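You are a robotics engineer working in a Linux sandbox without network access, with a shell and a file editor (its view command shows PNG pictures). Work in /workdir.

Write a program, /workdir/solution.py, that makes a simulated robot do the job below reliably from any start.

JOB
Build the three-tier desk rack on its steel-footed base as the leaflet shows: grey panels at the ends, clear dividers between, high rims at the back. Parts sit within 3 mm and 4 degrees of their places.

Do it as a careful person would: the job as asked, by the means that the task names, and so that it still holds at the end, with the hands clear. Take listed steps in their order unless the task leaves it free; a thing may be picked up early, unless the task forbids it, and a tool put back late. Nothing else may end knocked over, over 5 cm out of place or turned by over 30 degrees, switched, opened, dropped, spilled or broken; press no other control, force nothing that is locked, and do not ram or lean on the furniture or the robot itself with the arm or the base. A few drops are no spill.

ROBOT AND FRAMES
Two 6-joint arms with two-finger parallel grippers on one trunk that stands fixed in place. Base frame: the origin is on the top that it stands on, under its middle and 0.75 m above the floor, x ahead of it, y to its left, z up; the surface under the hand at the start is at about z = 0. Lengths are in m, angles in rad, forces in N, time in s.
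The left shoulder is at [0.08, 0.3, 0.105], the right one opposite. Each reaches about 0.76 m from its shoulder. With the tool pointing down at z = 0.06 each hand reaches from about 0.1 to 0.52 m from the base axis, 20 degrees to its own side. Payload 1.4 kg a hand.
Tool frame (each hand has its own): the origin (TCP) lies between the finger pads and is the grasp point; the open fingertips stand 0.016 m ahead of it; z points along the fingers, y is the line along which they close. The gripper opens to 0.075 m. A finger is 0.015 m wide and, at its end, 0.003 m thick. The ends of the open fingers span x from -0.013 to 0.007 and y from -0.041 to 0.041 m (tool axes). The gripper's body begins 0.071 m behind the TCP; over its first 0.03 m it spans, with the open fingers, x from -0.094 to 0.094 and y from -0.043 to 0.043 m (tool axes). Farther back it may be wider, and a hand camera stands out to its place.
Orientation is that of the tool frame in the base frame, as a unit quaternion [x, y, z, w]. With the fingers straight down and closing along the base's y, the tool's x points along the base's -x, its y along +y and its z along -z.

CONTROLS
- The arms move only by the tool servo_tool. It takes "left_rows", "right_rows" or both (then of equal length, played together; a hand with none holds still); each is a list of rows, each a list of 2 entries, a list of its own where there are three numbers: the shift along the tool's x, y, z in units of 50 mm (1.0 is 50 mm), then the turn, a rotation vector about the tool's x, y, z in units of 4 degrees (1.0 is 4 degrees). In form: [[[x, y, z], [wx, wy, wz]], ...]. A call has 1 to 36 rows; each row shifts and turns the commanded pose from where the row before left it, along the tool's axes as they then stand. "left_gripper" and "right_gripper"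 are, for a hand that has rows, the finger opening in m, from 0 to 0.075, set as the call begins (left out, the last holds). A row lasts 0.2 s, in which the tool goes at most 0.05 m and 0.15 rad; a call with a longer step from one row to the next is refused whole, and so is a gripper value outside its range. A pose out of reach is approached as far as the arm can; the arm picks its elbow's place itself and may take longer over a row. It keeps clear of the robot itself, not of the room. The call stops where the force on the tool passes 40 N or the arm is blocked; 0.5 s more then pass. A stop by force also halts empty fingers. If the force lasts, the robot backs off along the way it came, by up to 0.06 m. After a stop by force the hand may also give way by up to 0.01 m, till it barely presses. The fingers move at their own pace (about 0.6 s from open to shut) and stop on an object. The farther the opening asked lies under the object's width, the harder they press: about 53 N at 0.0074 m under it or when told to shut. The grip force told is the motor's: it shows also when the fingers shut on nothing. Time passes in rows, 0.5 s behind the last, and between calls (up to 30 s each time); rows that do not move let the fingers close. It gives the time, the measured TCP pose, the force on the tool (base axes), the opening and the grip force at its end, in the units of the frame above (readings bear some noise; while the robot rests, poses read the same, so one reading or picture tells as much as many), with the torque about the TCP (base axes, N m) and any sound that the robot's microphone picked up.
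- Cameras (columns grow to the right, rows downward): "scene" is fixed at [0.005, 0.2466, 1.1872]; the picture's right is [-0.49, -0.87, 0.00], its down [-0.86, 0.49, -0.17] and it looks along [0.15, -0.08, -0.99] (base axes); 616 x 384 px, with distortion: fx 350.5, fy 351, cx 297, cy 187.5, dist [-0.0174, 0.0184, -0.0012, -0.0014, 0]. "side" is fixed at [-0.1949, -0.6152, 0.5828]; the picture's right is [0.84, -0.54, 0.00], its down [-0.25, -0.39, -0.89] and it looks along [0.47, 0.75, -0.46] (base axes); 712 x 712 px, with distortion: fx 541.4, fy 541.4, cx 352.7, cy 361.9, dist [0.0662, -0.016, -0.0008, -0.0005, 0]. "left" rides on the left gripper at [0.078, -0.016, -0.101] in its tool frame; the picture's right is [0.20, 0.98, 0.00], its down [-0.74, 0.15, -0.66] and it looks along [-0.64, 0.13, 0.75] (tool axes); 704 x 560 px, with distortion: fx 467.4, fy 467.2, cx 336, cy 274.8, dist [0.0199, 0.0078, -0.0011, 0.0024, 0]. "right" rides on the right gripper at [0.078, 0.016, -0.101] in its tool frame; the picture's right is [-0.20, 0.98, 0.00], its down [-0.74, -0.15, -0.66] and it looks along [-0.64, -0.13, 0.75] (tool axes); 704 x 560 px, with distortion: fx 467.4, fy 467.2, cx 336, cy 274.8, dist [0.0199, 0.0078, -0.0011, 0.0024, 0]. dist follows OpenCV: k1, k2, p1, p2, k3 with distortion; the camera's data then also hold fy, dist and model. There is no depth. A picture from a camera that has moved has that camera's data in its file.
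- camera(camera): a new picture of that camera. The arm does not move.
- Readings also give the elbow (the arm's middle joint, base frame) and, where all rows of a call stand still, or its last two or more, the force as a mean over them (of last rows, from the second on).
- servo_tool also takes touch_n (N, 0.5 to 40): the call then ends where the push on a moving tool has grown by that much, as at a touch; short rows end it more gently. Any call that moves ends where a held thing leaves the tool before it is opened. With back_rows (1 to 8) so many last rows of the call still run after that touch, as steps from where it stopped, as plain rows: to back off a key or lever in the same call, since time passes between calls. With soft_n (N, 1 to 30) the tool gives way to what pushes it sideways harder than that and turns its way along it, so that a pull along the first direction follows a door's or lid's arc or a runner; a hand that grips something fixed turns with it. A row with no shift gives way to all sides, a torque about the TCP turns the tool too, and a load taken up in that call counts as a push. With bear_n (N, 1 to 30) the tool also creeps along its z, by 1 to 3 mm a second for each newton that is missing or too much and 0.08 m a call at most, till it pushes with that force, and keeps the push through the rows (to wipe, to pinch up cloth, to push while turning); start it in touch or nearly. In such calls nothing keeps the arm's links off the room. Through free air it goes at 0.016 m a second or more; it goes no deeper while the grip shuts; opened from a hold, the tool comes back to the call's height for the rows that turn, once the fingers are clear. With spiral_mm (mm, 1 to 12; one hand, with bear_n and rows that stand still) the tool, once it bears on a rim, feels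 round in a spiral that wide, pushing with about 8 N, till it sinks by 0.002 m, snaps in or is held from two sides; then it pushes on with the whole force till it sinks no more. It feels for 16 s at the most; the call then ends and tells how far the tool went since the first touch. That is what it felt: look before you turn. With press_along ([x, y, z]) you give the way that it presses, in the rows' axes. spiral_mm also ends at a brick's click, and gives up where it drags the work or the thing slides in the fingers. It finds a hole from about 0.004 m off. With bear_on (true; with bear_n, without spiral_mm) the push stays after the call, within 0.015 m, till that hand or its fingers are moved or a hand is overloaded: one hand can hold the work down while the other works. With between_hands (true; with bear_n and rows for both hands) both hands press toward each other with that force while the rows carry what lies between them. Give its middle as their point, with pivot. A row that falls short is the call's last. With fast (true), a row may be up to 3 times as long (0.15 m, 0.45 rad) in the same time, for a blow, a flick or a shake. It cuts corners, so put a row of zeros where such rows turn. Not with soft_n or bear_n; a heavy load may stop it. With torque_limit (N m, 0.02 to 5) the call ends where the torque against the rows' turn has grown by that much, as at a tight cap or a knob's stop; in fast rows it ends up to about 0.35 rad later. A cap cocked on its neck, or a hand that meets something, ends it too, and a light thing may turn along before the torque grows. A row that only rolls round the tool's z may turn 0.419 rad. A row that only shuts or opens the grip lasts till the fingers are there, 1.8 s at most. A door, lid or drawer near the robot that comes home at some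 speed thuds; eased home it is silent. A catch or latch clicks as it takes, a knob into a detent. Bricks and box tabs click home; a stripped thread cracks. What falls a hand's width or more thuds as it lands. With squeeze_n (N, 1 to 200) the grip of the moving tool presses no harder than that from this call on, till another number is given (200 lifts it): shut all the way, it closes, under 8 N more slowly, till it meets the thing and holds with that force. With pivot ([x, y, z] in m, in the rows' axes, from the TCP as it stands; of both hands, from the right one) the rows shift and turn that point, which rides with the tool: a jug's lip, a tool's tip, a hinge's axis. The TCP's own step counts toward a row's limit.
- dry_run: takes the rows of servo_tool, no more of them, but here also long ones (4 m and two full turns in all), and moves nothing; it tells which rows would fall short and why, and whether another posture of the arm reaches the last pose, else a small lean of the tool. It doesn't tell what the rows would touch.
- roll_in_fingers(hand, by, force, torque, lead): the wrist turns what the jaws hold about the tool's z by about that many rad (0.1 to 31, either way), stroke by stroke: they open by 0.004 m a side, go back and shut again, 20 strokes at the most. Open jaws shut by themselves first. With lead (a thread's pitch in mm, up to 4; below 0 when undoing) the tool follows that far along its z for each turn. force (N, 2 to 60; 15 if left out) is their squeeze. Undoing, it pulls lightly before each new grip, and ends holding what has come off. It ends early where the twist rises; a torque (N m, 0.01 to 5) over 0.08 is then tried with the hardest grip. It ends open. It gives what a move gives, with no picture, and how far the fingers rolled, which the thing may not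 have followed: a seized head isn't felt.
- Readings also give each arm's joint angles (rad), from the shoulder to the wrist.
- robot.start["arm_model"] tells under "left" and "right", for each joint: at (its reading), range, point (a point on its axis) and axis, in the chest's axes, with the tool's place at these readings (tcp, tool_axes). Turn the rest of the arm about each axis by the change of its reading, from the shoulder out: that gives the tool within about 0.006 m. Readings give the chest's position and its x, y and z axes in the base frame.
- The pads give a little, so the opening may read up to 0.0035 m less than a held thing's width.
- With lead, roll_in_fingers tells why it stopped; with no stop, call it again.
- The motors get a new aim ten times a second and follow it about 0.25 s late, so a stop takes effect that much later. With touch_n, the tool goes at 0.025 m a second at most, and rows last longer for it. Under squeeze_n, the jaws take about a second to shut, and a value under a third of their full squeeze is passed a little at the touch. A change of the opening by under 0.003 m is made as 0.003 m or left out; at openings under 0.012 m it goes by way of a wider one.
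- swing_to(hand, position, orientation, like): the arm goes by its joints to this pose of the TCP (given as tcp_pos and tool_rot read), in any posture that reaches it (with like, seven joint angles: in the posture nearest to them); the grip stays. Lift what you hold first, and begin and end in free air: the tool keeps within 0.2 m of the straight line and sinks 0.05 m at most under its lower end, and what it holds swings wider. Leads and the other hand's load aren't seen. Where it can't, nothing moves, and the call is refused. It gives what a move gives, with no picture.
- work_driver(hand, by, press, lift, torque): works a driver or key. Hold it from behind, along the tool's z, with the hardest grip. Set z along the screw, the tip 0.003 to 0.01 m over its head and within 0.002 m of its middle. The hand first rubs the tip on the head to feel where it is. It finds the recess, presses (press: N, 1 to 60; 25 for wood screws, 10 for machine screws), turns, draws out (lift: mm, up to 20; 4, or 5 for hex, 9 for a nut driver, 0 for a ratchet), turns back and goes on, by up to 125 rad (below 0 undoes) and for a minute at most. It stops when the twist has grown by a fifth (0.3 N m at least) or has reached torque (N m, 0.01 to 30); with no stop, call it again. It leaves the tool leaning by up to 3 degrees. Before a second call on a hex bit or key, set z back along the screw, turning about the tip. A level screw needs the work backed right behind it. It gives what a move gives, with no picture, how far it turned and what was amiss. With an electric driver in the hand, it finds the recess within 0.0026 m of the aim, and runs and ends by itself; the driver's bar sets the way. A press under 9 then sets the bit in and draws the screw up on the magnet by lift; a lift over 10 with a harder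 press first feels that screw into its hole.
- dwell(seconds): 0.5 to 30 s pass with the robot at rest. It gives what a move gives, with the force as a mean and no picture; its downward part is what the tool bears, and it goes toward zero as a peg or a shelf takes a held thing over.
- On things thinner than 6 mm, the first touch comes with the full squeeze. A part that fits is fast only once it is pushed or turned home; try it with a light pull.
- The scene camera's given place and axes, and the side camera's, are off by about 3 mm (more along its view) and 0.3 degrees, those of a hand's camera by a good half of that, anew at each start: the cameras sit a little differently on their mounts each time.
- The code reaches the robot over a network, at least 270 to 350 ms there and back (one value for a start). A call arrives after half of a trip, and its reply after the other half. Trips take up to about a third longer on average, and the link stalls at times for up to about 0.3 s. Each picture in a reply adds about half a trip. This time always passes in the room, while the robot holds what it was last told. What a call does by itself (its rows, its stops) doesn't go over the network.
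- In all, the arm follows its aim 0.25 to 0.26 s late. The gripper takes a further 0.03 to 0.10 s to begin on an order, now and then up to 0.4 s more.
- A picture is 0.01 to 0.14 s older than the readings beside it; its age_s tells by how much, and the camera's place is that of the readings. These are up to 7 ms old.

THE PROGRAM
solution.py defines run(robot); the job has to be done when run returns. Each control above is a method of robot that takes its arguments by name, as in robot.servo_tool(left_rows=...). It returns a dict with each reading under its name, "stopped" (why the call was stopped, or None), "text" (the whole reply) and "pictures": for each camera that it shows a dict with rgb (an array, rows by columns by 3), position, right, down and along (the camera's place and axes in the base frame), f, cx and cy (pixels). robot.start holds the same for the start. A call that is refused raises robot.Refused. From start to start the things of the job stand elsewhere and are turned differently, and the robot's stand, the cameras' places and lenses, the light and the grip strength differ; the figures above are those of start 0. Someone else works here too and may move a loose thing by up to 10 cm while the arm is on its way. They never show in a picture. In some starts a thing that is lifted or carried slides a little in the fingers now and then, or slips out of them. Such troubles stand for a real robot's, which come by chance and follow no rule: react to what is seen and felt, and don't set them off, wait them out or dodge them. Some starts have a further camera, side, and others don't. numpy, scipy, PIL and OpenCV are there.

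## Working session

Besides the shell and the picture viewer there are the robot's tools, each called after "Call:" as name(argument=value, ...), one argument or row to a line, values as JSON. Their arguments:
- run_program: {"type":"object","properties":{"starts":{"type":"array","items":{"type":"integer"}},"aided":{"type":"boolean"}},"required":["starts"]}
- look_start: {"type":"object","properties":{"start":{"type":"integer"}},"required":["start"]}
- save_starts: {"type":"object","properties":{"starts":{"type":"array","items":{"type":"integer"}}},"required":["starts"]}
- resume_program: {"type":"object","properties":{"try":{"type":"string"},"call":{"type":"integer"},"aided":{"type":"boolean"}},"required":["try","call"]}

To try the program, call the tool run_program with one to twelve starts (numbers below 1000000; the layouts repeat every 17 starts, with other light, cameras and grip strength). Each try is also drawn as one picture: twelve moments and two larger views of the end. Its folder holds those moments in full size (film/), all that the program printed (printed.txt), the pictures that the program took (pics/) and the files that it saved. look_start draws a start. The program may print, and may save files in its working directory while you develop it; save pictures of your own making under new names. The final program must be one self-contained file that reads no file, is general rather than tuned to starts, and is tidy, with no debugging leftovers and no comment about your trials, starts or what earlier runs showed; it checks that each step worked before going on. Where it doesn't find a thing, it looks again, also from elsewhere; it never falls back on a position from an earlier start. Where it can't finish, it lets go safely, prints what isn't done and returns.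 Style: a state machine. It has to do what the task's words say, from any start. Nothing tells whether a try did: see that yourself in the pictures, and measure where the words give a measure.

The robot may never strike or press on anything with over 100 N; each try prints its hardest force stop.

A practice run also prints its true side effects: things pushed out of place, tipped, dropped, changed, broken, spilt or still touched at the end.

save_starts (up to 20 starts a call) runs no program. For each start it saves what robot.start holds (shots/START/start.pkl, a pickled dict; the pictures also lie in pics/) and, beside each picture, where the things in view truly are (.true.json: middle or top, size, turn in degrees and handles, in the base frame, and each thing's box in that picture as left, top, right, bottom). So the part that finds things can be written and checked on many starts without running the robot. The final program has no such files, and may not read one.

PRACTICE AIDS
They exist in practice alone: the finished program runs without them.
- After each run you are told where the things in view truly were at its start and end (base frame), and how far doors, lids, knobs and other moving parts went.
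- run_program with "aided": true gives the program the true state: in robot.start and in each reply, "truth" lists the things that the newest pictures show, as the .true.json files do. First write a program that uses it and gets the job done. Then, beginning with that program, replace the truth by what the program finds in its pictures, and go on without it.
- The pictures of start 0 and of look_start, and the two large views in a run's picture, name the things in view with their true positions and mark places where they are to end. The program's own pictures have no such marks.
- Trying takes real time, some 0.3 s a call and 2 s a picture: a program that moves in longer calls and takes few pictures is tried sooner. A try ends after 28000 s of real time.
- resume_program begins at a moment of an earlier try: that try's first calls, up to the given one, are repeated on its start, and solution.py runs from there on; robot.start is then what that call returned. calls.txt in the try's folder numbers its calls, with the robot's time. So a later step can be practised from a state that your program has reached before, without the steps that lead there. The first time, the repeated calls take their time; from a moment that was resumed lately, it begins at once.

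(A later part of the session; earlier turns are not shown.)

```bash
cd /workdir; cat src/a_geometry.py src/b_shapes.py src/c_vision.py
```

```text
"""Builds the three-tier desk rack with two soft, coarsely calibrated arms.

Edge models of the parts are fitted to the camera pictures, and one Kalman filter holds
the places of the parts together with the errors of the arms and cameras. A planner picks
grips that reach both ends of each move, and a state machine works through the leaflet.
Poses are 4x4 matrices; lengths are in m and angles in rad.
"""
import contextlib
import itertools

import cv2
import numpy as np
from numpy.linalg import inv, norm
from scipy.sparse.csgraph import dijkstra
from scipy.spatial import ConvexHull
from scipy.spatial.transform import Rotation

X, Y, Z = np.eye(3)
DEG = np.pi / 180
SIDES = ("left", "right")


# ---------------------------------------------------------------- poses

def frame(shift=(0, 0, 0), turn=(0, 0, 0)):
    """Pose from a shift and a rotation vector; both may be stacks."""
    shift, turn = np.broadcast_arrays(np.asarray(shift, float), np.asarray(turn, float))
    pose = np.zeros(shift.shape[:-1] + (4, 4))
    matrices = Rotation.from_rotvec(turn.reshape(-1, 3).copy()).as_matrix()
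    pose[..., :3, :3] = matrices.reshape(turn.shape + (3,))
    pose[..., :3, 3] = shift
    pose[..., 3, 3] = 1
    return pose


def about(axis, angle):
    """A turn, or a stack of turns, about X, Y or Z."""
    i, j = (axis.argmax() + np.array([1, 2])) % 3
    pose = np.tile(np.eye(4), np.shape(angle) + (1, 1))
    pose[..., i, i] = pose[..., j, j] = np.cos(angle)
    pose[..., j, i] = np.sin(angle)
    pose[..., i, j] = -pose[..., j, i]
    return pose


def twist(pose):
    """Shift and rotation vector of a pose, as six numbers."""
    return np.r_[pose[:3, 3], Rotation.from_matrix(pose[:3, :3]).as_rotvec()]


def untwist(six):
    return frame(six[..., :3], six[..., 3:])


def carry(pose, points):
    return np.asarray(points) @ np.swapaxes(pose[..., :3, :3], -1, -2) + pose[..., None, :3, 3]


def adjoint(pose):
    """Takes a small twist from a pose's own frame to the frame that the pose is given in."""
    turn, shift = pose[:3, :3], pose[:3, 3]
    return np.block([[turn, np.cross(shift, turn.T).T], [np.zeros((3, 3)), turn]])


def heading(pose):
    return np.arctan2(pose[..., 1, 0], pose[..., 0, 0])


def wrap(angle):
    return (angle + np.pi) % (2 * np.pi) - np.pi


def lift(pose, height):
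    return frame(np.multiply.outer(height, Z)) @ pose


def unit(vector):
    return vector / (norm(vector, axis=-1, keepdims=True) + 1e-12)


def sigmas(mm, degrees):
    return np.r_[np.broadcast_to(mm, 3) / 1000, np.broadcast_to(degrees, 3) * DEG]


def spread_of(sigma, pivot=np.eye(4)):
    return adjoint(pivot) * sigma ** 2 @ adjoint(pivot).T


# ---------------------------------------------------------------- the arms' build

ROOTS = {"left": frame([0.06, 0.3, 0.105]), "right": frame([0.06, -0.3, 0.105])}
READ_SIGN = {"left": np.array([-1, 1, 1, 1, 1, 1]), "right": np.array([1, 1, 1, 1, -1, -1])}
SHOULDER, UPPER_ARM, FOREARM, FOREARM_BEND, WRIST = 0.02, 0.264, 0.2522, 1.8107, 0.0743
AXES = np.array([Z, Y, Y, Y, X, Z])
FOREARM_END = FOREARM * np.array([np.cos(FOREARM_BEND), 0, np.sin(FOREARM_BEND)])
LINKS = [frame(), frame(SHOULDER * X), frame(UPPER_ARM * Z), frame(FOREARM_END, -np.pi * Y),
         frame(-WRIST * Z), frame()]
DOWN = about(Y, np.pi)
FLANGE = DOWN @ frame([0.0441, 0, 0.1659])
LOW = np.array([-2.58, -1.536, 0.035, -1.536, -1.536, -2.059])
HIGH = np.array([2.58, 2.059, 3.054, 1.536, 1.536, 2.059])
USEFUL_LOW = np.array([-2.58, -0.9, 0.5, -1.536, -1.536, -2.059])


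def link_poses(root, joints):
    """Poses of the six links and of the tool."""
    pose, poses = root, []
    for j in range(6):
        pose = pose @ LINKS[j] @ about(AXES[j], joints[..., j])
        poses.append(pose)
    return poses + [pose @ FLANGE]


def tool_pose(root, joints):
    return link_poses(root, joints)[-1]


def joint_twists(root, joints):
    """One column for each joint: the twist that it gives, in the base frame."""
    poses = link_poses(root, joints)
    return np.transpose([adjoint(pose)[:, 3:] @ axis for pose, axis in zip(poses, AXES)])


def solve_joints(root, tool):
    """Joint angles with the elbow up; far outside the limits where the pose is out of reach."""
    flange = inv(root) @ tool @ inv(FLANGE)
    x, y, z = np.moveaxis(flange[..., :3, 3], -1, 0)
    q1 = np.arctan2(y, x)
    m = about(Z, -q1) @ flange
    lean = np.arctan2(m[..., 0, 2], m[..., 2, 2])
    out, up = np.hypot(x, y) - SHOULDER + WRIST * np.sin(lean), z + WRIST * np.cos(lean)
    span = np.hypot(out, up)
    cosine = (UPPER_ARM ** 2 + span ** 2 - FOREARM ** 2) / (2 * UPPER_ARM * span)
    q2 = np.arctan2(out, up) - np.arccos(np.clip(cosine, -1, 1))
    rise = np.arctan2(up - UPPER_ARM * np.cos(q2), out - UPPER_ARM * np.sin(q2))
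    q3 = np.where(abs(cosine) < 1, FOREARM_BEND - rise - q2, -9)
    q5 = np.arcsin(np.clip(-m[..., 1, 2], -1, 1))
    q6 = np.arctan2(m[..., 1, 0], m[..., 1, 1])
    return np.stack([q1, q2, q3, lean + np.pi - q2 - q3, q5, q6], -1)


def balls(start, end, radius, count):
    return np.c_[np.linspace(start, end, count), np.full(count, radius)]


LINK_BALLS = [
    balls((0, 0, -0.07), (0.018, 0, 0), 0.052, 3),
    np.r_[balls((0, 0, 0.05), (-0.01, 0, 0.21), 0.041, 5), [(-0.013, 0, 0.255, 0.062)]],
    np.r_[balls((-0.079, 0, 0.035), (-0.04, 0, 0.2), 0.039, 5), [(-0.065, 0, 0.243, 0.052)]],
    balls((0, 0, -0.055), (0.075, 0, -0.071), 0.037, 3),
    balls((0, 0, 0), (0, 0, -0.028), 0.033, 2),
    balls((0, 0, -0.045), (0, 0, -0.065), 0.031, 2),
]
BALLS_TO_SHOULDER, BALLS_TO_ELBOW, BALLS_TO_WRIST, _, _, BALLS_TO_HAND = np.cumsum(
    [len(link) for link in LINK_BALLS])
FINGER_BALLS = np.vstack([
    balls((0.004, 0.002, 0.014), (-0.005, 0.002, 0.014), 0.002, 2),
    balls((0.003, 0.003, 0.004), (-0.012, 0.003, 0.004), 0.003, 3),
    balls((0.001, 0.005, -0.008), (-0.02, 0.005, -0.008), 0.005, 3),
    balls((-0.002, 0.009, -0.024), (-0.028, 0.009, -0.024), 0.009, 3),
    balls((-0.006, 0.013, -0.044), (-0.04, 0.013, -0.044), 0.013, 3),
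    balls((-0.006, 0.013, -0.062), (-0.082, 0.013, -0.074), 0.013, 5),
])
BODY_BALLS = np.vstack([balls((-0.008, y, -0.08), (-0.08, y, -0.084), 0.015, 4)
                        for y in (-0.032, 0, 0.032)])


def hand_balls(mount, opening):
    """Balls (x, y, z, radius) that stand for the gripper and its camera, in the tool frame."""
    finger = FINGER_BALLS + [0, opening / 2, 0, 0]
    camera = carry(mount, [(0, 0, -0.008)])[0]
    return np.vstack([finger, finger * [1, -1, 1, 1], BODY_BALLS, [np.r_[camera, 0.017]],
                      balls((-0.01, 0, -0.115), camera, 0.01, 5)])


def place_balls(pose, local):
    centres = carry(pose, local[:, :3])
    radii = np.broadcast_to(local[:, 3:], centres.shape[:-1] + (1,))
    return np.concatenate([centres, radii], -1)


def finger_hulls(opening):
    """Corner points of convex pieces that cover the gripper as its own camera sees it."""
    tip = [(6, 0, 16), (-7, 0, 16), (6, 3, 16), (6, 0, -9), (5, 9, -8), (-25, 0, -9)]
    blade = [(6, 0, -9), (5, 9, -8), (-25, 0, -9), (6, 0, -70), (5, 27, -44), (5, 27, -70),
             (-55, 0, -50), (-55, 26, -60), (-94, 0, -66), (-94, 26, -70)]
    slide = list(itertools.product((6, -20), (-35, 26), (-63, -80)))
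    body = np.array(list(itertools.product((6, -94), (-45, 45), (-70, -110)))) / 1000
    tip, blade, slide = (np.array(p) / 1000 + opening / 2 * Y for p in (tip, blade, slide))
    return [tip, tip * [1, -1, 1], blade, blade * [1, -1, 1], slide, body]


POLE_BALLS = np.r_[balls((0, 0, 0.02), (0, 0, 0.08), 0.05, 2),
                   balls((-0.02, 0, 0.12), (-0.16, 0, 0.5), 0.028, 12), [(-0.13, 0, 0.55, 0.04)]]


# ---------------------------------------------------------------- the parts' shapes (in mm)

class Shape:
    """Solid boxes, and points along the edges with the two faces that meet there."""

    def __init__(self, edges, boxes, black=False, spacing=2.5):
        start, end, face_a, face_b, dark = (np.array(column, float) for column in zip(*edges))
        counts = np.maximum(1, norm(end - start, axis=1) // spacing - 1).astype(int)
        edge = np.repeat(np.arange(len(edges)), counts)
        along = np.concatenate([np.arange(1, n + 1) / (n + 1) for n in counts])[:, None]
        self.points = (start[edge] + (end - start)[edge] * along) / 1000
        self.steps = ((end - start) / (counts[:, None] + 1))[edge] / 1000
        self.face_a, self.face_b, self.dark = face_a[edge], face_b[edge], dark[edge]
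        self.black = np.full(len(edge), black)
        self.boxes = np.sort(np.array(boxes, float), axis=1) / 1000


def edge(start, end, face_a, face_b, dark=(0, 0, 0)):
    return start, end, face_a, face_b, dark


SLOTS = (-124.4, -36.2, 124.4)
HOLDER_SLOTS = 44 * (np.arange(6) - 2.5)
FOOT = 8


def tray_shape(footed):
    """A shelf or the base: origin under the middle of the plastic, +y toward the high rim."""
    x, y, rim, floor, wall, inner = 150, 51.9, 49.2, 27.7, 43.2, 46
    edges = [edge((-x, y, rim), (x, y, rim), Y, Z), edge((-x, inner, rim), (x, inner, rim), -Y, Z),
             edge((-x, y, 0), (x, y, 0), Y, -Z), edge((-x, -y, 0), (x, -y, 0), -Y, -Z),
             edge((-x, -y, floor - 0.4), (x, -y, floor - 0.4), -Y, Z)]
    boxes = [[(-x, inner, 0), (x, y, rim)], [(-x, -y, 0), (x, inner, floor)]]
    for s in (-1, 1):
        a, b, out = s * x, s * (x - 4.4), s * X
        edges += [edge((a, inner, rim), (a, y, rim), out, Z), edge((a, y, 0), (a, y, rim), out, Y),
                  edge((a, inner, wall), (a, inner, rim), out, -Y),
                  edge((a, -inner, wall), (a, inner, wall), out, Z),
                  edge((b, -inner, wall), (b, inner, wall), -out, Z),
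                  edge((a, -inner, wall), (b, -inner, wall), -Y, Z),
                  edge((a, -inner, floor), (a, -inner, wall), out, -Y),
                  edge((b, -inner, floor), (b, -inner, wall), -out, -Y),
                  edge((a, -y, 0), (a, y, 0), out, -Z), edge((a, -y, 0), (a, -y, floor), out, -Y),
                  edge((a, -y, floor), (a, -inner, floor), out, Z)]
        boxes.append([(a, -inner, 0), (b, inner, wall)])
        for slot in SLOTS:
            lip = slot + s * 4.45
            edges += [edge((lip, -inner, floor), (lip, inner, floor), Z, Z, -out),
                      edge((slot, -inner, floor), (lip, -inner, floor), Z, Z, Y)]
        for vent in np.r_[-99.8 + 12.83 * np.arange(4), -11.5 + 12.83 * np.arange(9)]:
            side, end, reach = vent + s * 2.27, vent + s * 6, s * 24.8 - 3.1
            edges += [edge((side - 6, -27.9, floor), (side + 6, 21.7, floor), Z, Z),
                      edge((end - 2.27, reach, floor), (end + 2.27, reach, floor), Z, Z)]
    if footed:
        boxes.append([(-155, -57, -FOOT), (155, 57, 0)])
    return Shape(edges, boxes, black=True)


def panel_shape():
    """A panel or divider: origin in its middle, x across its thickness, both ends tapered."""
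    t, w, h, tip_t, tip_w, tip_h = 3.05, 45.6, 45.9, 2.35, 42.65, 49
    edges = []
    for s, u in itertools.product((-1, 1), repeat=2):
        face, flank = s * X + 0.25 * u * Z, s * Y + u * Z
        edges += [edge((s * t, u * w, -h), (s * t, u * w, h), s * X, u * Y),
                  edge((s * tip_t, -tip_w, u * tip_h), (s * tip_t, tip_w, u * tip_h), face, u * Z),
                  edge((-tip_t, s * tip_w, u * tip_h), (tip_t, s * tip_w, u * tip_h), flank, u * Z),
                  edge((-t, s * w, u * h), (t, s * w, u * h), flank, s * Y)]
        edges += [edge((s * t, v * w, u * h), (s * tip_t, v * tip_w, u * tip_h), face, v * Y + u * Z)
                  for v in (-1, 1)]
    return Shape(edges, [[(-t, -w, -h), (t, w, h)],
                         [(-tip_t, -tip_w, -tip_h), (tip_t, tip_w, tip_h)]])


def holder_shape():
    """The slotted block that the panels come in: origin on the table under its middle."""
    x, y, top, edges = 128, 40, 25, []
    for s in (-1, 1):
        for z, face in ((0, -Z), (top, Z)):
            edges += [edge((-x, s * y, z), (x, s * y, z), s * Y, face),
                      edge((s * x, -y, z), (s * x, y, z), s * X, face)]
        for lip in HOLDER_SLOTS + s * 3.25:
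            edges.append(edge((lip, -y, top), (lip, y, top), Z, Z, -s * X))
        for t in (-1, 1):
            edges.append(edge((s * x, t * y, 0), (s * x, t * y, top), s * X, t * Y))
            edges += [edge((lip, t * y, 6), (lip, t * y, top), t * Y, t * Y, -s * X)
                      for lip in HOLDER_SLOTS + s * 3.25]
    return Shape(edges, [[(-x, -y, 0), (x, y, top)]])


def leaflet_shape():
    """The leaning card: origin on the table under its middle, printed face toward -y."""
    x, foot, top, height = 210, -96, 60, 265
    front = np.array([0, -height, top - foot]) / 300
    corners = np.array([(-x, foot, 0), (x, foot, 0), (x, top, height), (-x, top, height)])
    edges = [edge(corners[i - 1], corners[i], front, -front) for i in range(4)]
    boxes = [[(-x, foot + (top - foot) * i / 6, 0), (x, -foot, height * (i + 1) / 6)]
             for i in range(6)]
    return Shape(edges, boxes, spacing=6)


SHELF, BASE = tray_shape(footed=False), tray_shape(footed=True)
PANEL, HOLDER, LEAFLET = panel_shape(), holder_shape(), leaflet_shape()
HOLDER_PLACES = [frame([slot / 1000, 0, 0.055]) for slot in HOLDER_SLOTS]
SEATS = [frame([slot / 1000, 0, 0.061]) for slot in SLOTS]
NEXT_TIER = frame([0, 0, 0.102])


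# ---------------------------------------------------------------- fitting shapes to pictures

EDGE_CONTRAST = 0.035


def camera_pose(data):
    u, _, v = np.linalg.svd(np.transpose([data["right"], data["down"], data["along"]]))
    pose = frame(data["position"])
    pose[:3, :3] = u @ v
    return pose


def blocked(eye, points, boxes, near=0.0, far=0.999, shrink=2e-4):
    """Whether the line from the eye (0) through each point (1) meets a box from near to far."""
    ray = (points - eye)[:, None]
    ray = np.where(abs(ray) < 1e-9, 1e-9, ray)
    a, b = (boxes[:, 0] + shrink - eye) / ray, (boxes[:, 1] - shrink - eye) / ray
    enter, leave = np.minimum(a, b).max(2), np.maximum(a, b).min(2)
    return ((enter < leave) & (enter < far) & (leave > near)).any(1)


class Picture:
    """One picture with its lens; `robot_depth` tells where the robot is in the way."""

    def __init__(self, name, data):
        self.name, self.rgb = name, np.ascontiguousarray(data["rgb"])
        self.focus = np.array([data["f"], data.get("fy", data["f"])], float)
        self.centre = np.array([data["cx"], data["cy"]], float)
        self.distortion = np.array(data.get("dist", np.zeros(5)), float)
        self.given_pose = camera_pose(data)
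        smooth = cv2.GaussianBlur(self.rgb.astype(np.float32), (0, 0), 0.7)
        self.log = cv2.GaussianBlur(np.log(smooth + 15), (0, 0), 0.5)
        self.eye, self.robot_depth, self.maps = None, None, None

    def project(self, points):
        x, y = np.moveaxis(points[..., :2] / np.maximum(points[..., 2:], 1e-4), -1, 0)
        k1, k2, p1, p2, k3 = self.distortion
        r = np.minimum(x * x + y * y, 2)
        bent = np.stack([x * k + 2 * p1 * x * y + p2 * (r + 2 * x * x),
                         y * k + p1 * (r + 2 * y * y) + 2 * p2 * x * y], -1)
        return np.clip(bent * self.focus + self.centre, -2e4, 2e4)

    def ray(self, pixel):
        return unit(np.r_[(pixel - self.centre) / self.focus, 1])

    def lookup(self, image, pixels):
        height, width = image.shape[:2]
        return image[np.clip(pixels[..., 1].round(), 0, height - 1).astype(int),
                     np.clip(pixels[..., 0].round(), 0, width - 1).astype(int)]

    def shows(self, points):
        return (points[..., 2] > 0.02) & (
            points[..., 2] < self.lookup(self.robot_depth, self.project(points)))

    def cover(self, hulls, spheres):
        """Marks the robot, given as convex pieces and balls in the camera's frame."""
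        pieces = [(hull[:, 2].min(), hull) for hull in hulls]
        angles = np.arange(12)[:, None] * np.pi / 6
        for centre, radius in zip(spheres[:, :3], spheres[:, 3]):
            across = unit(np.cross(centre, Z + 0.01 * X))
            rim = centre + 1.04 * radius * (np.cos(angles) * across
                                            + np.sin(angles) * unit(np.cross(centre, across)))
            if unit(rim)[:, 2].max() > 0.6:
                pieces.append((centre[2] - radius, np.maximum(unit(rim), [-1, -1, 0.1])))
        depth = np.full(self.rgb.shape[:2], 99, np.float32)
        for near, points in sorted(pieces, key=lambda piece: -piece[0]):
            cv2.fillConvexPoly(depth, cv2.convexHull(np.int32(self.project(points))), float(near))
        grow = 17 if self.name in SIDES else 7
        depth = cv2.erode(depth, cv2.getStructuringElement(cv2.MORPH_ELLIPSE, (grow, grow)))
        self.robot_depth = np.pad(depth[3:-3, 3:-3], 3)

    def edge_maps(self):
        """Half-size maps of edge strength: 16 directions, then 8 of either sign."""
        if self.maps is None:
            grey = cv2.GaussianBlur(self.log.mean(2), (0, 0), 1)
            gx, gy = cv2.Sobel(grey, -1, 1, 0) / 8, cv2.Sobel(grey, -1, 0, 1) / 8
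            size = np.hypot(gx, gy) + 1e-9
            strength = size ** 2 / (size ** 2 + EDGE_CONTRAST ** 2)
            maps = []
            for angle in np.arange(16) * np.pi / 8:
                match = np.maximum((gx * np.cos(angle) + gy * np.sin(angle)) / size, 0) ** 8
                spread = cv2.dilate(np.float32(strength * match), np.ones((3, 3)))
                maps.append(np.uint8(250 * cv2.GaussianBlur(spread, (0, 0), 1.5)[::2, ::2]))
            maps = np.r_[maps, np.maximum(maps[:8], maps[8:]) // 5 * 4]
            maps[:, self.robot_depth[::2, ::2] < 0.12] = 50
            self.maps = np.pad(maps, ((0, 0), (70, 70), (70, 70)), constant_values=50)
        return self.maps


class Outline:
    """The edge points of some shapes that a picture should show, for one pose of them.

    `parts` and `screens` are lists of (shape, pose): the first in the frame that `pose`
    takes to the camera's, the second, which only hide things, in the camera's own.
    """

    def __init__(self, picture, parts, pose, screens):
        self.picture, self.pose = picture, pose
        placed = [(shape, pose @ place) for shape, place in parts]
        columns = []
        for shape, at in placed:
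            eye, seen = inv(at)[:3, 3], carry(at, shape.points)
            a = ((eye - shape.points) * shape.face_a).sum(1) > 0
            b = ((eye - shape.points) * shape.face_b).sum(1) > 0
            i = np.flatnonzero((a | b) & picture.shows(seen))
            for other, there in placed + screens:
                back = inv(there)
                i = i[~blocked(back[:3, 3], carry(back, seen[i]), other.boxes,
                               shrink=2e-4 if there is at else -5e-4)]
            dark = shape.dark[i].copy()
            rim = shape.black[i] & (a ^ b)[i] & ~blocked(eye, shape.points[i], shape.boxes, 1.001, 9)
            dark[rim] = -(shape.face_a + shape.face_b)[i][rim]
            columns.append(np.c_[seen[i], shape.steps[i] @ at[:3, :3].T, dark @ at[:3, :3].T])
        self.points, steps, dark = np.split(np.vstack(columns), 3, axis=1)
        self.pixels = picture.project(self.points)
        along = (picture.project(self.points + 0.1 * steps) - self.pixels) * 10
        self.weight = np.minimum(norm(along, axis=1) / 4, 1.5)
        self.along = unit(along)
        self.normal = self.along[:, ::-1] * [-1, 1]
        toward_dark = picture.project(self.points + 1e-4 * dark) - self.pixels
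        self.polarity = -np.sign((toward_dark * self.normal).sum(1))

    def search(self, spread):
        """For each point: offset to the likeliest edge, its certainty, and the match in place."""
        reach = int(2.5 * spread + 2)
        steps = np.arange(-reach, reach + 1.0)
        grid = (self.pixels[:, None, None] + self.normal[:, None, None] * steps[:, None, None]
                + self.along[:, None, None] * np.array([[-2], [0], [2]]))
        grid = np.float32(grid).reshape(len(grid), -1, 2)
        profile = cv2.remap(self.picture.log, grid, None, cv2.INTER_LINEAR,
                            borderMode=cv2.BORDER_REPLICATE).reshape(len(grid), -1, 3, 3).mean(2)
        slope = (profile[:, 2:] - profile[:, :-2]) / 2
        size = np.sqrt((slope ** 2).mean(2))
        a, b, c = size[:, :-2], size[:, 1:-1], size[:, 2:]
        offset = steps[2:-2] + np.clip((a - c) / 2 / np.minimum(a - 2 * b + c, -1e-9), -0.5, 0.5)
        strength = np.where((b >= a) & (b > c), b * b / (b * b + EDGE_CONTRAST ** 2), 0)
        strength *= np.where(slope.sum(2)[:, 1:-1] * self.polarity[:, None] < 0, 0.15, 1)
        odds = strength ** 2 * np.exp(-0.5 * (offset / spread) ** 2)
        best = np.arange(len(odds)), odds.argmax(1)
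        match = (strength * np.exp(-0.5 * (offset / 1.2) ** 2)).max(1)
        return offset[best], odds[best] / (odds.sum(1) + 0.1), match

    def jacobian(self):
        """Pixels along each normal for a small twist of the shapes."""
        scaled, depth = self.normal * self.picture.focus, self.points[:, 2:]
        rate = np.c_[scaled, -(scaled * self.points[:, :2]).sum(1, keepdims=True) / depth] / depth
        rate = rate @ self.pose[:3, :3]
        return np.c_[rate, np.cross(carry(inv(self.pose), self.points), rate)]

    def best_shift(self, reach):
        """Score and turn of the camera for the best shift of the whole outline."""
        direction = np.round(np.arctan2(*self.normal.T[::-1]) / (np.pi / 8)).astype(int)
        layer = np.where(self.polarity == 0, 16 + direction % 8,
                         (direction + 8 * (self.polarity < 0)) % 16)
        maps, r = self.picture.edge_maps(), int(reach) // 2
        total = np.zeros((2 * r + 1, 2 * r + 1), np.float32)
        cells = np.round(self.pixels / 2).astype(int) + 70
        for (u, v), k, weight in zip(cells[::2], layer[::2], self.weight[::2]):
            total += np.float32(weight) * maps[k, v - r:v + r + 1, u - r:u + r + 1]
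        v, u = np.unravel_index(total.argmax(), total.shape)
        middle = self.pixels.mean(0)
        shifted = middle + 2 * np.array([u - r, v - r])
        turn = np.cross(self.picture.ray(middle), self.picture.ray(shifted))
        return total.max() / (self.weight[::2].sum() + 20), frame(turn=turn)


class Fit:
    """The best pose of some shapes in a picture, given a guess and its covariance."""

    def __init__(self, picture, parts, guess, covariance, screens, rng):
        self.pose, self.score, self.support, self.information = guess, 0.0, 0.0, np.zeros((6, 6))
        self.guess, self.prior = guess, inv(covariance)
        self.outline = lambda pose: Outline(picture, parts, pose, screens)
        first = self.outline(guess)
        self.expected, self.least_support = first.weight.sum(), 20
        if self.expected < 8:
            return
        jacobian = first.jacobian()
        doubt = np.sqrt(np.percentile(((jacobian @ covariance) * jacobian).sum(1), 75))
        self.least_support = 20 + 2 * min(doubt, 60)
        starts = [guess]
        if doubt > 2:
            tries = rng.multivariate_normal(np.zeros(6), covariance, int(min(4 + 2 * doubt, 36)))
            starts += self.rough(first, tries, np.clip(3.5 * doubt, 10, 130))
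        for start in starts:
            self.refine(start, (4, 3, 2, 1.5, 1, 1) if doubt > 1.5 else (2, 1.5, 1, 1))

    def found(self):
        return self.score > 0.45 and self.support > self.least_support

    def evidence(self):
        return self.found() * self.support * (self.score - 0.4)

    def missing(self):
        """Whether the shapes should have been plain to see, and are not."""
        return self.expected > 3 * self.least_support and not self.found()

    def rough(self, first, tries, reach):
        middle, found = first.points.mean(0), []
        for change in np.vstack([np.zeros(6), tries]):
            pose = self.guess @ untwist(change)
            moved = carry(pose @ inv(self.guess), [middle])[0]
            pose = frame(turn=np.cross(unit(moved), unit(middle))) @ pose
            outline = self.outline(pose)
            if outline.weight.sum() >= 8:
                score, turn = outline.best_shift(reach)
                found.append((score, turn @ pose))
        return [pose for _, pose in sorted(found, key=lambda item: -item[0])[:5]]

    def refine(self, pose, spreads):
        for spread in spreads:
            outline = self.outline(pose)
            if outline.weight.sum() < 8:
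                return
            offset, certainty, match = outline.search(spread)
            jacobian = outline.jacobian()
            weighted = jacobian.T * certainty * outline.weight / (1 + spread) ** 2
            information = weighted @ jacobian
            pull = weighted @ offset - self.prior @ twist(inv(self.guess) @ pose)
            pose = pose @ untwist(np.linalg.solve(information + self.prior, pull))
        change = twist(inv(self.guess) @ pose)
        support = match @ outline.weight
        score = support / (outline.weight.sum() + 5) - 0.004 * change @ self.prior @ change
        if score > self.score:
            self.pose, self.score, self.support, self.information = pose, score, support, information
```

```bash
cd /workdir; cat src/d_world.py src/e_arm.py
```

```text
# ---------------------------------------------------------------- what is believed

class Trouble(Exception):
    """A step did not go as planned."""


class Thing:
    """Something with a pose relative to a parent: another thing, an arm or (None) the room."""

    def __init__(self, world, name, shape, pose, sigma, parent=None):
        self.world, self.name, self.shape = world, name, shape
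        self.slot, self.grey = world.enlist(self, 6), None
        self.put(pose, sigma, parent)

    def put(self, pose, sigma, parent=None):
        self.pose, self.parent = pose, parent
        self.world.reset(self.slot, sigma)

    def loosen(self, sigma, pivot=np.eye(4)):
        """Allows for an unseen motion, along and about the axes of a pivot in the thing's frame."""
        self.world.covariance[self.slot, self.slot] += spread_of(sigma, pivot)

    def corners(self):
        low, high = self.shape.boxes[:, 0].min(0), self.shape.boxes[:, 1].max(0)
        return np.array(list(itertools.product(*zip(low, high))))

    def nudge(self, change):
        self.pose = self.pose @ untwist(change)

    def where(self):
        return self.parent.where() @ self.pose if self.parent else self.pose

    def sensitivity(self):
        """The twist of this thing in the base frame for a change of the filter's state."""
        rates = self.parent.sensitivity() if self.parent else np.zeros((6, self.world.size))
        rates[:, self.slot] = adjoint(self.where())
        return rates

    def move_under(self, parent, sigma):
        """Gives the thing another parent and leaves it where it is."""
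        self.put(inv(parent.where()) @ self.where() if parent else self.where(), sigma, parent)

    def rest(self):
        """Takes it as known that the thing stands level on what is under it."""
        level = self.world.level(self.pose[None, :3, 3])[0] if self.shape is SHELF else 0
        height = self.pose[2, 3] + self.corners()[0, 2] - level
        miss = np.r_[-height, np.cross(Z, self.pose[2, :3])[:2]]
        scale = np.array([1, 0.2, 0.2])
        self.world.narrow(np.eye(self.world.size)[self.slot][2:5] * scale[:, None], 0.0004, miss * scale)

    def root(self):
        return self.parent.root() if isinstance(self.parent, Thing) else self

    def family(self):
        return [self] + [member for thing in self.world.parts if thing.parent is self
                         for member in thing.family()]


class World:
    """The Kalman filter over all things, cameras and arms."""

    def __init__(self, robot):
        self.robot, self.rng = robot, np.random.default_rng(0)
        self.covariance, self.size, self.members = np.zeros((0, 0)), 0, []
        self.parts, self.lost = [], []
        self.arms = {side: Arm(self, side) for side in SIDES}
        self.cameras = {}
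        for name, data in robot.start["pictures"].items():
            arm = self.arms.get(name)
            pose, sigma = ((arm.mount, sigmas([1.5, 1.5, 2], 0.2)) if arm else
                           (camera_pose(data), sigmas([3, 3, 8], 0.35)))
            self.cameras[name] = Thing(self, name, None, pose, sigma, arm)

    @property
    def things(self):
        """The parts whose places are known."""
        missing = [member for thing in self.lost for member in thing.family()]
        return [thing for thing in self.parts if thing not in missing]

    def level(self, points, inset=0.0, gone=()):
        """Height of the table under some points or, over the holder once it is empty, of that."""
        heights = np.zeros(len(points))
        for holder in self.things:
            if holder.shape is HOLDER and set(holder.family()[1:]) <= set(gone):
                local, top = carry(inv(holder.where()), points), holder.corners()[-1]
                heights[(abs(local) < top - inset)[:, :2].all(1)] = top[2]
        return heights

    def enlist(self, member, count):
        self.covariance = np.pad(self.covariance, (0, count))
        self.members.append(member)
        self.size += count
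        return slice(self.size - count, self.size)

    def reset(self, slot, sigma):
        self.covariance[slot, :] = self.covariance[:, slot] = 0
        self.covariance[slot, slot] = np.diag(sigma ** 2)

    def correct(self, change):
        self.covariance = (self.covariance + self.covariance.T) / 2
        for member in self.members:
            member.nudge(change[member.slot])

    def narrow(self, rates, sigma, miss=(0, 0, 0)):
        """Takes it as known, give or take sigma, what three functions of the errors come to."""
        spread = self.covariance @ rates.T
        gain = spread @ inv(rates @ spread + sigma ** 2 * np.eye(3))
        self.covariance -= gain @ spread.T
        self.correct(gain @ miss)

    def add(self, *arguments):
        self.parts.append(Thing(self, *arguments))
        return self.parts[-1]

    def picture(self, name):
        picture = Picture(name, self.robot.camera(camera=name)["pictures"][name])
        if name in self.arms:
            arm = self.arms[name]
            arm.moved_to(solve_joints(arm.nominal, picture.given_pose @ inv(arm.mount)))
        self.cover(picture, self.cameras[name].where())
        return picture

    def cover(self, picture, eye, alone=False):
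        hulls, spheres, picture.eye = [], [POLE_BALLS], eye
        for side, arm in self.arms.items():
            spheres.append(arm.balls(arm.joints()))
            if side == picture.name:
                back, mirror = inv(self.cameras[side].pose), [1, 1 if side == "left" else -1, 1]
                hulls = [carry(back, hull * mirror) for hull in finger_hulls(arm.width)]
                spheres[-1] = spheres[-1][:BALLS_TO_ELBOW - 2]
        picture.cover(hulls, place_balls(inv(eye), np.vstack(spheres)[:0 if alone else None]))

    def staging(self, eye, things):
        """For an Outline of some things: their shapes, the first one's pose, all other shapes."""
        at = things[0].where()
        parts = [(thing.shape, inv(at) @ thing.where()) for thing in things]
        screens = [(other.shape, inv(eye) @ other.where())
                   for other in self.things if other not in things]
        return parts, inv(eye) @ at, screens

    def fit(self, picture, things, slack=None):
        """Fits things, as one rigid body with the first, to a picture."""
        camera, lead = self.cameras[picture.name], things[0]
        parts, guess, screens = self.staging(camera.where(), things)
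        rates = adjoint(inv(lead.where())) @ (lead.sensitivity() - camera.sensitivity())
        ray = inv(guess)[:3, 3]
        noise = np.diag(sigmas(0.2 + 0.5 * norm(ray), 0.15) ** 2) * len(things)
        noise[:3, :3] += np.outer(ray, ray) * 0.003 ** 2
        if slack is not None:
            noise += spread_of(*slack)
        covariance = rates @ self.covariance @ rates.T + noise
        fit = Fit(picture, parts, guess, covariance, screens, self.rng)
        fit.rates = rates
        return fit

    def accept(self, fit):
        gain = self.covariance @ fit.rates.T @ fit.prior
        self.covariance -= gain @ (inv(fit.prior) - inv(fit.prior + fit.information)) @ gain.T
        self.correct(gain @ twist(inv(fit.guess) @ fit.pose))

    def see(self, picture, things, slack=None):
        """Fits things and learns from it; with slack, (sigma, pivot), they may have shifted."""
        fit = self.fit(picture, things)
        if slack is not None and fit.score < 0.75:
            wide = self.fit(picture, things, slack)
            if wide.found() and wide.score > fit.score and wide.support > 1.1 * fit.support + 10:
                things[0].loosen(*slack)
                fit = wide
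        if fit.found():
            self.accept(fit)
        return fit

    def bear_on(self, picture):
        """Finds a camera's bearings from all things on the table at once."""
        things = [thing for thing in self.things if not isinstance(thing.parent, Arm)]
        if things:
            fit = self.fit(picture, things, (sigmas(4, 0.7), np.eye(4)))
            if fit.found() and fit.score > 0.52:
                self.accept(fit)

    def doubt(self, thing, other):
        """Standard deviations, along a thing's axes, of its corners as seen from another thing."""
        rates = adjoint(inv(thing.where())) @ (thing.sensitivity() - other.sensitivity())
        rates = np.array([adjoint(frame(-corner))[:3] for corner in thing.corners()]) @ rates
        return np.sqrt(((rates @ self.covariance) * rates).sum(2).max(0))


# ---------------------------------------------------------------- moving one arm

WIDE_OPEN = 0.075
STIFFNESS = np.array([80, 80, 80, 20, 10, 10])
PLAY = np.array([5.5, 3, 3, 4.5, 9, 7.5]) / 1000
JITTER = np.array([1, 1.5, 1.5, 2, 2, 2]) / 1000
BACKLASH = np.array([0.28, 0, 0, 0, 0.1, 0.05]) * DEG
LINK_MASSES = [(1, 1.2, (0, 0, 0.13)), (2, 1.0, (-0.04, 0, 0.12)), (3, 0.45, (0.02, 0, -0.04)),
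               (4, 0.4, (0, 0, -0.02)), (6, 0.6, (-0.035, 0, -0.085))]
WEIGHTS = {PANEL: (0.06, (0, 0, 0)), SHELF: (0.2, (0, 0.005, 0.02)), BASE: (0.65, (0, 0, 0))}
OFFSET_SIGMA = np.array([2, 2, 3, 3, 3, 3]) * DEG
SAG_SIGMA = np.array([0.01, 0.1, 0.2, 1, 1, 1]) * DEG
SLACK_SIGMA = np.array([0.2, 0.2, 0.2, 0.3, 0.3, 0.3]) * DEG
TYPICAL_JOINTS = np.array([(pan, *rest, 0, 0) for pan in (-0.7, 0.7)
                           for rest in ((0.1, 2, 1.1), (0.9, 1.2, 1))])
JOINT_COST = np.array([1.5, 1.5, 1.2, 0.8, 0.8, 0.6])
JOINT_SETS = np.array(list(itertools.product((0.0, 1.0), repeat=6)))


def weight_torques(root, joints, masses):
    poses, torque = link_poses(root, joints), np.zeros(6)
    for link, mass, centre in masses:
        point = carry(poses[link], [centre])[0]
        for j in range(min(link + 1, 6)):
            moment = np.cross(point - poses[j][:3, 3], -9.8 * mass * Z)
            torque[j] += moment @ poses[j][:3, :3] @ AXES[j]
    return torque


class Friction:
    """Learns how far each joint's aim has to lead: a bias, and a share of the usual play."""

    def __init__(self):
        self.state = np.tile([0.0, 1.0], (6, 1))
        self.covariance = np.tile(np.diag([0.003, 0.3]) ** 2, (6, 1, 1))

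    def lead(self, play):
        return self.state[:, 0] + self.state[:, 1] * play

    def forget(self, drift):
        self.covariance[:, 0, 0] += drift ** 2
        self.covariance[:, 1, 1] += 0.04 ** 2

    def learn(self, play, lead, known):
        rates = np.c_[np.ones(6), play] * known[:, None]
        spread = np.einsum("jab,jb->ja", self.covariance, rates)
        gain = spread / ((spread * rates).sum(1) + JITTER ** 2)[:, None]
        self.state += gain * np.clip(lead - self.lead(play), -0.01, 0.01)[:, None]
        self.state = np.clip(self.state, [-0.04, 0.3], [0.04, 2.5])
        self.covariance -= gain[:, :, None] * spread[:, None]


class Arm:
    """One arm. Its true joint angles are the read ones plus an offset, a sag under weight, a
    backlash and a slack that changes as it moves; the read ones trail the aim by some play."""

    def __init__(self, world, side):
        self.world, self.side, self.nominal, start = world, side, ROOTS[side], world.robot.start
        self.foot = Thing(world, "foot", None, self.nominal, sigmas(6, 1))
        self.slot, self.errors = world.enlist(self, 24), np.r_[np.zeros(12), BACKLASH, np.zeros(6)]
        world.reset(self.slot, np.r_[OFFSET_SIGMA, SAG_SIGMA, 0.45 * BACKLASH, SLACK_SIGMA])
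        self.friction, self.load, self.shunned = Friction(), None, np.full((1, 6), 9.0)
        self.way, self.flank = np.zeros((2, 6))
        for self.read in TYPICAL_JOINTS:
            world.narrow((adjoint(frame(-self.where()[:3, 3])) @ self.sensitivity())[:3], 0.025)
        tool = frame(start[f"{side}_tcp_pos"],
                     Rotation.from_quat(start[f"{side}_tool_rot"]).as_rotvec())
        self.lens = Picture(side, start["pictures"][side])
        self.mount = inv(tool) @ self.lens.given_pose
        self.read = solve_joints(self.nominal, tool)
        self.width, self.opening = start[f"{side}_width"], WIDE_OPEN
        self.aim, self.adrift = self.read.copy(), True

    @property
    def other(self):
        return next(arm for arm in self.world.arms.values() if arm is not self)

    def payload(self):
        if self.load is None:
            return []
        mass, centre = WEIGHTS[self.load.shape]
        return [(6, mass, carry(self.load.pose, [centre])[0])]

    def torques(self, joints):
        return weight_torques(self.nominal, joints, LINK_MASSES + self.payload())

    def droop(self, joints):
        return weight_torques(self.nominal, joints, self.payload()) / STIFFNESS

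    def play(self, joints):
        return PLAY + 0.18 * abs(self.torques(joints)) / STIFFNESS

    def error_terms(self, joints, flank):
        return np.c_[np.eye(6), np.diag(self.torques(joints)), np.diag(flank), np.eye(6)]

    def joints(self):
        return self.read + self.error_terms(self.read, self.flank) @ self.errors

    def tool(self, joints):
        return tool_pose(self.foot.pose, joints)

    def solve(self, tool):
        return solve_joints(self.foot.pose, tool)

    def as_read(self, joints):
        return joints - (self.joints() - self.read)

    def leeway(self, joints):
        """How far true joint angles are from the nearest limit."""
        read = self.as_read(joints)
        return np.minimum(read - USEFUL_LOW, HIGH - read).min(-1)

    def shun(self, joints):
        """Notes a posture that has given trouble."""
        self.shunned = np.r_[self.shunned, [joints]]

    def from_shunned(self, joints):
        return norm((joints[..., None, :] - self.shunned) * JOINT_COST, axis=-1).min(-1)

    def where(self):
        return self.tool(self.joints())

    def sensitivity(self):
        rates = self.foot.sensitivity()
        rates[:, self.slot] = (joint_twists(self.foot.pose, self.joints())
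                               @ self.error_terms(self.read, self.flank))
        return rates

    def nudge(self, change):
        self.errors += change
        self.errors[12:18] = np.maximum(self.errors[12:18], 0)

    def balls(self, joints, opening=None, as_read=False):
        """Balls that stand for the arm: where it truly is, or where the robot takes it to be."""
        hand = hand_balls(self.mount, self.width if opening is None else opening)
        poses = (link_poses(self.nominal, self.as_read(joints)) if as_read else
                 link_poses(self.foot.pose, joints))
        return np.concatenate([place_balls(*pair) for pair in zip(poses, LINK_BALLS + [hand])], -2)

    def moved_to(self, read):
        """Takes a new reading; the farther the arm went, the less is known of its slack."""
        step = read - self.read
        kept = np.exp(-np.minimum(abs(step), 0.02) * 10 - norm(step) * 2)
        slack, covariance = slice(self.slot.stop - 6, self.slot.stop), self.world.covariance
        covariance[slack, :] *= kept[:, None]
        covariance[:, slack] *= kept
        covariance[slack, slack] += np.diag((1 - kept ** 2) * SLACK_SIGMA ** 2)
        self.errors[-6:] *= kept
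        self.flank = np.clip(self.flank - step / np.maximum(self.errors[12:18], 0.001), -1, 1)
        self.read = read

    def take(self, reply, passed=()):
        angles = np.array(reply[f"{self.side}_joint angles"])[[0, 1, 3, 4, 5, 6]]
        self.width = reply[f"{self.side}_width"]
        stopped = reply["stopped"] or "out of reach" in reply["text"]
        for read in () if stopped else passed:
            self.moved_to(read)
        self.moved_to((angles - [0, 0, 0, 0, np.pi / 2, 0]) * READ_SIGN[self.side])
        if stopped:
            self.aim, self.way, self.adrift = self.read.copy(), np.zeros(6), True
        if self.load and not self.pinches():
            raise Trouble(f"the {self.load.name} has left the fingers")
        if stopped:
            self.shun(self.joints())
            raise Trouble(f"the {self.side} arm stopped: {reply['stopped'] or 'out of reach'}")

    def pinches(self):
        return 0.003 < self.width < 0.009

    def anchor(self):
        """Makes the robot's commanded pose known again."""
        pose = tool_pose(self.nominal, self.aim)
        try:
            reply = self.world.robot.swing_to(
                hand=self.side, position=pose[:3, 3].tolist(),
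                orientation=Rotation.from_matrix(pose[:3, :3]).as_quat().tolist())
        except self.world.robot.Refused:
            return
        self.adrift = False
        self.take(reply)

    def send(self, aims, rest=1, passed=()):
        """Plays joint aims as rows of the tool, and some still rows after them."""
        rows, last = [], tool_pose(self.nominal, self.aim)
        if self.adrift:
            self.anchor()
        for aim in aims:
            aim = np.clip(aim, LOW + 0.012, HIGH - 0.012)
            step = twist(inv(last) @ tool_pose(self.nominal, aim))
            count = int(max(norm(step[:3]) / 0.045, norm(step[3:]) / 0.14)) + 1
            for pose in tool_pose(self.nominal, np.linspace(self.aim, aim, count + 1)[1:]):
                step, last = twist(inv(last) @ pose), pose
                rows.append([(step[:3] / 0.05).tolist(), (step[3:] / (4 * DEG)).tolist()])
            self.aim = aim
        rows += [[[0, 0, 0], [0, 0, 0]]] * rest
        for i in range(0, len(rows), 36):
            reply = self.world.robot.servo_tool(**{f"{self.side}_rows": rows[i:i + 36],
                                                   f"{self.side}_gripper": self.opening})
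            self.take(reply, passed if i + 36 >= len(rows) else ())

    def follow(self, path, rest=1, free=True):
        """Moves through true joint angles, taking up the play wherever a joint turns back.
        `free` tells that nothing is touched, so that the friction can be learnt."""
        aims, reads, before, last, flank = [], [], self.read, self.joints(), self.flank
        lead, driven, offset = self.aim - before + self.droop(last), np.zeros(6, bool), last - before
        for joints in path:
            moves = abs(joints - last) > 0.0008
            self.way = np.where(moves, np.sign(joints - last), self.way)
            last, flank = np.where(moves, joints, last), np.where(moves, -self.way, flank)
            lead = np.where(moves, self.friction.lead(self.way * self.play(joints)), lead)
            reads.append(last - self.error_terms(last - offset, flank) @ self.errors)
            aims.append(reads[-1] + lead - self.droop(joints))
            driven |= moves
        self.send(aims, rest, reads[:-3] if norm(reads[-1] - before) > 0.1 else ())
        self.friction.forget(0.0004 + 0.003 * min(norm(self.read - before), 1))
        if free:
            stuck = abs(self.read - before) < 0.0005
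            lead = self.aim - self.read + self.droop(last) + 0.0015 * self.way * stuck
            self.friction.learn(self.way * self.play(last), lead, driven)

    def relax(self):
        """Stops pushing and bearing."""
        self.way = np.zeros(6)
        self.send([self.read + self.friction.lead(0) - self.droop(self.read)])

    def line(self, goal, step):
        """Joint angles along the straight way from where the tool is to a pose."""
        start = self.where()
        change = twist(inv(start) @ goal)
        count = int(max(norm(change[:3]), 0.25 * norm(change[3:])) / step) + 1
        shares = np.r_[np.arange(1, count), count - 0.25, count] / count
        path = self.solve(start @ untwist(np.outer(shares, change)))
        if not self.leeway(path).min() > -0.1:
            raise Trouble(f"the {self.side} arm cannot reach")
        return path

    def thrifty(self, goal, pivot, tolerance):
        """Joint angles that come near a pose most surely: each joint that has to move, and more
        so one that has to turn back, adds an error of its own. The tolerance is that of a
        pivot in the tool's frame."""
        now, wanted = self.joints(), self.solve(goal)
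        rates = adjoint(inv(goal @ pivot)) @ joint_twists(self.foot.pose, wanted)
        rates = np.r_[rates / tolerance[:, None], np.eye(6) / 0.04]
        steps = np.linalg.pinv(rates * JOINT_SETS[:, None]) @ rates @ (wanted - now) * JOINT_SETS
        jitter = JOINT_SETS * (JITTER + (steps * self.way <= 0) * (0.5 * JITTER + 0.25 * BACKLASH))
        cost = (norm((wanted - now - steps) @ rates.T, axis=1) ** 2
                + jitter ** 2 @ (rates ** 2).sum(0))
        return now + steps[cost.argmin()]

    def glide(self, goal, pivot, tolerance, step=0.01, rest=1, free=True):
        """Goes straight to a pose, with as few joints as will do."""
        now, end = self.joints(), self.thrifty(goal, pivot, tolerance)
        if abs(end - now).max() > 0.0008:
            self.follow(np.where(end == now, now, self.line(self.tool(end), step)), rest, free)

    def settle(self, goal, pivot, tolerance, tries=3):
        """Glides to a pose, and corrects till the readings agree or tell of an obstacle."""
        for _ in range(tries):
            self.glide(goal, pivot, tolerance)
            miss = twist(inv(goal @ pivot) @ self.where() @ pivot)
            if (abs(miss) < tolerance).all() or norm(miss[:3]) > 0.009:
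                break

    def press(self, goal, force):
        """Goes straight to a pose; then each joint adds its share of a downward force through
        the middle of the load, so that the load is pressed on without being tipped."""
        path = self.line(goal, 0.003)
        torques = weight_torques(self.nominal, path[-1], [(6, force / 9.8, self.load.pose[:3, 3])])
        self.follow(np.r_[path, path[-1] + np.outer([0.3, 0.6, 1], torques / STIFFNESS)], 2, free=False)

    def set_fingers(self, opening, rows=3):
        self.opening = opening
        self.send([], rows)
```

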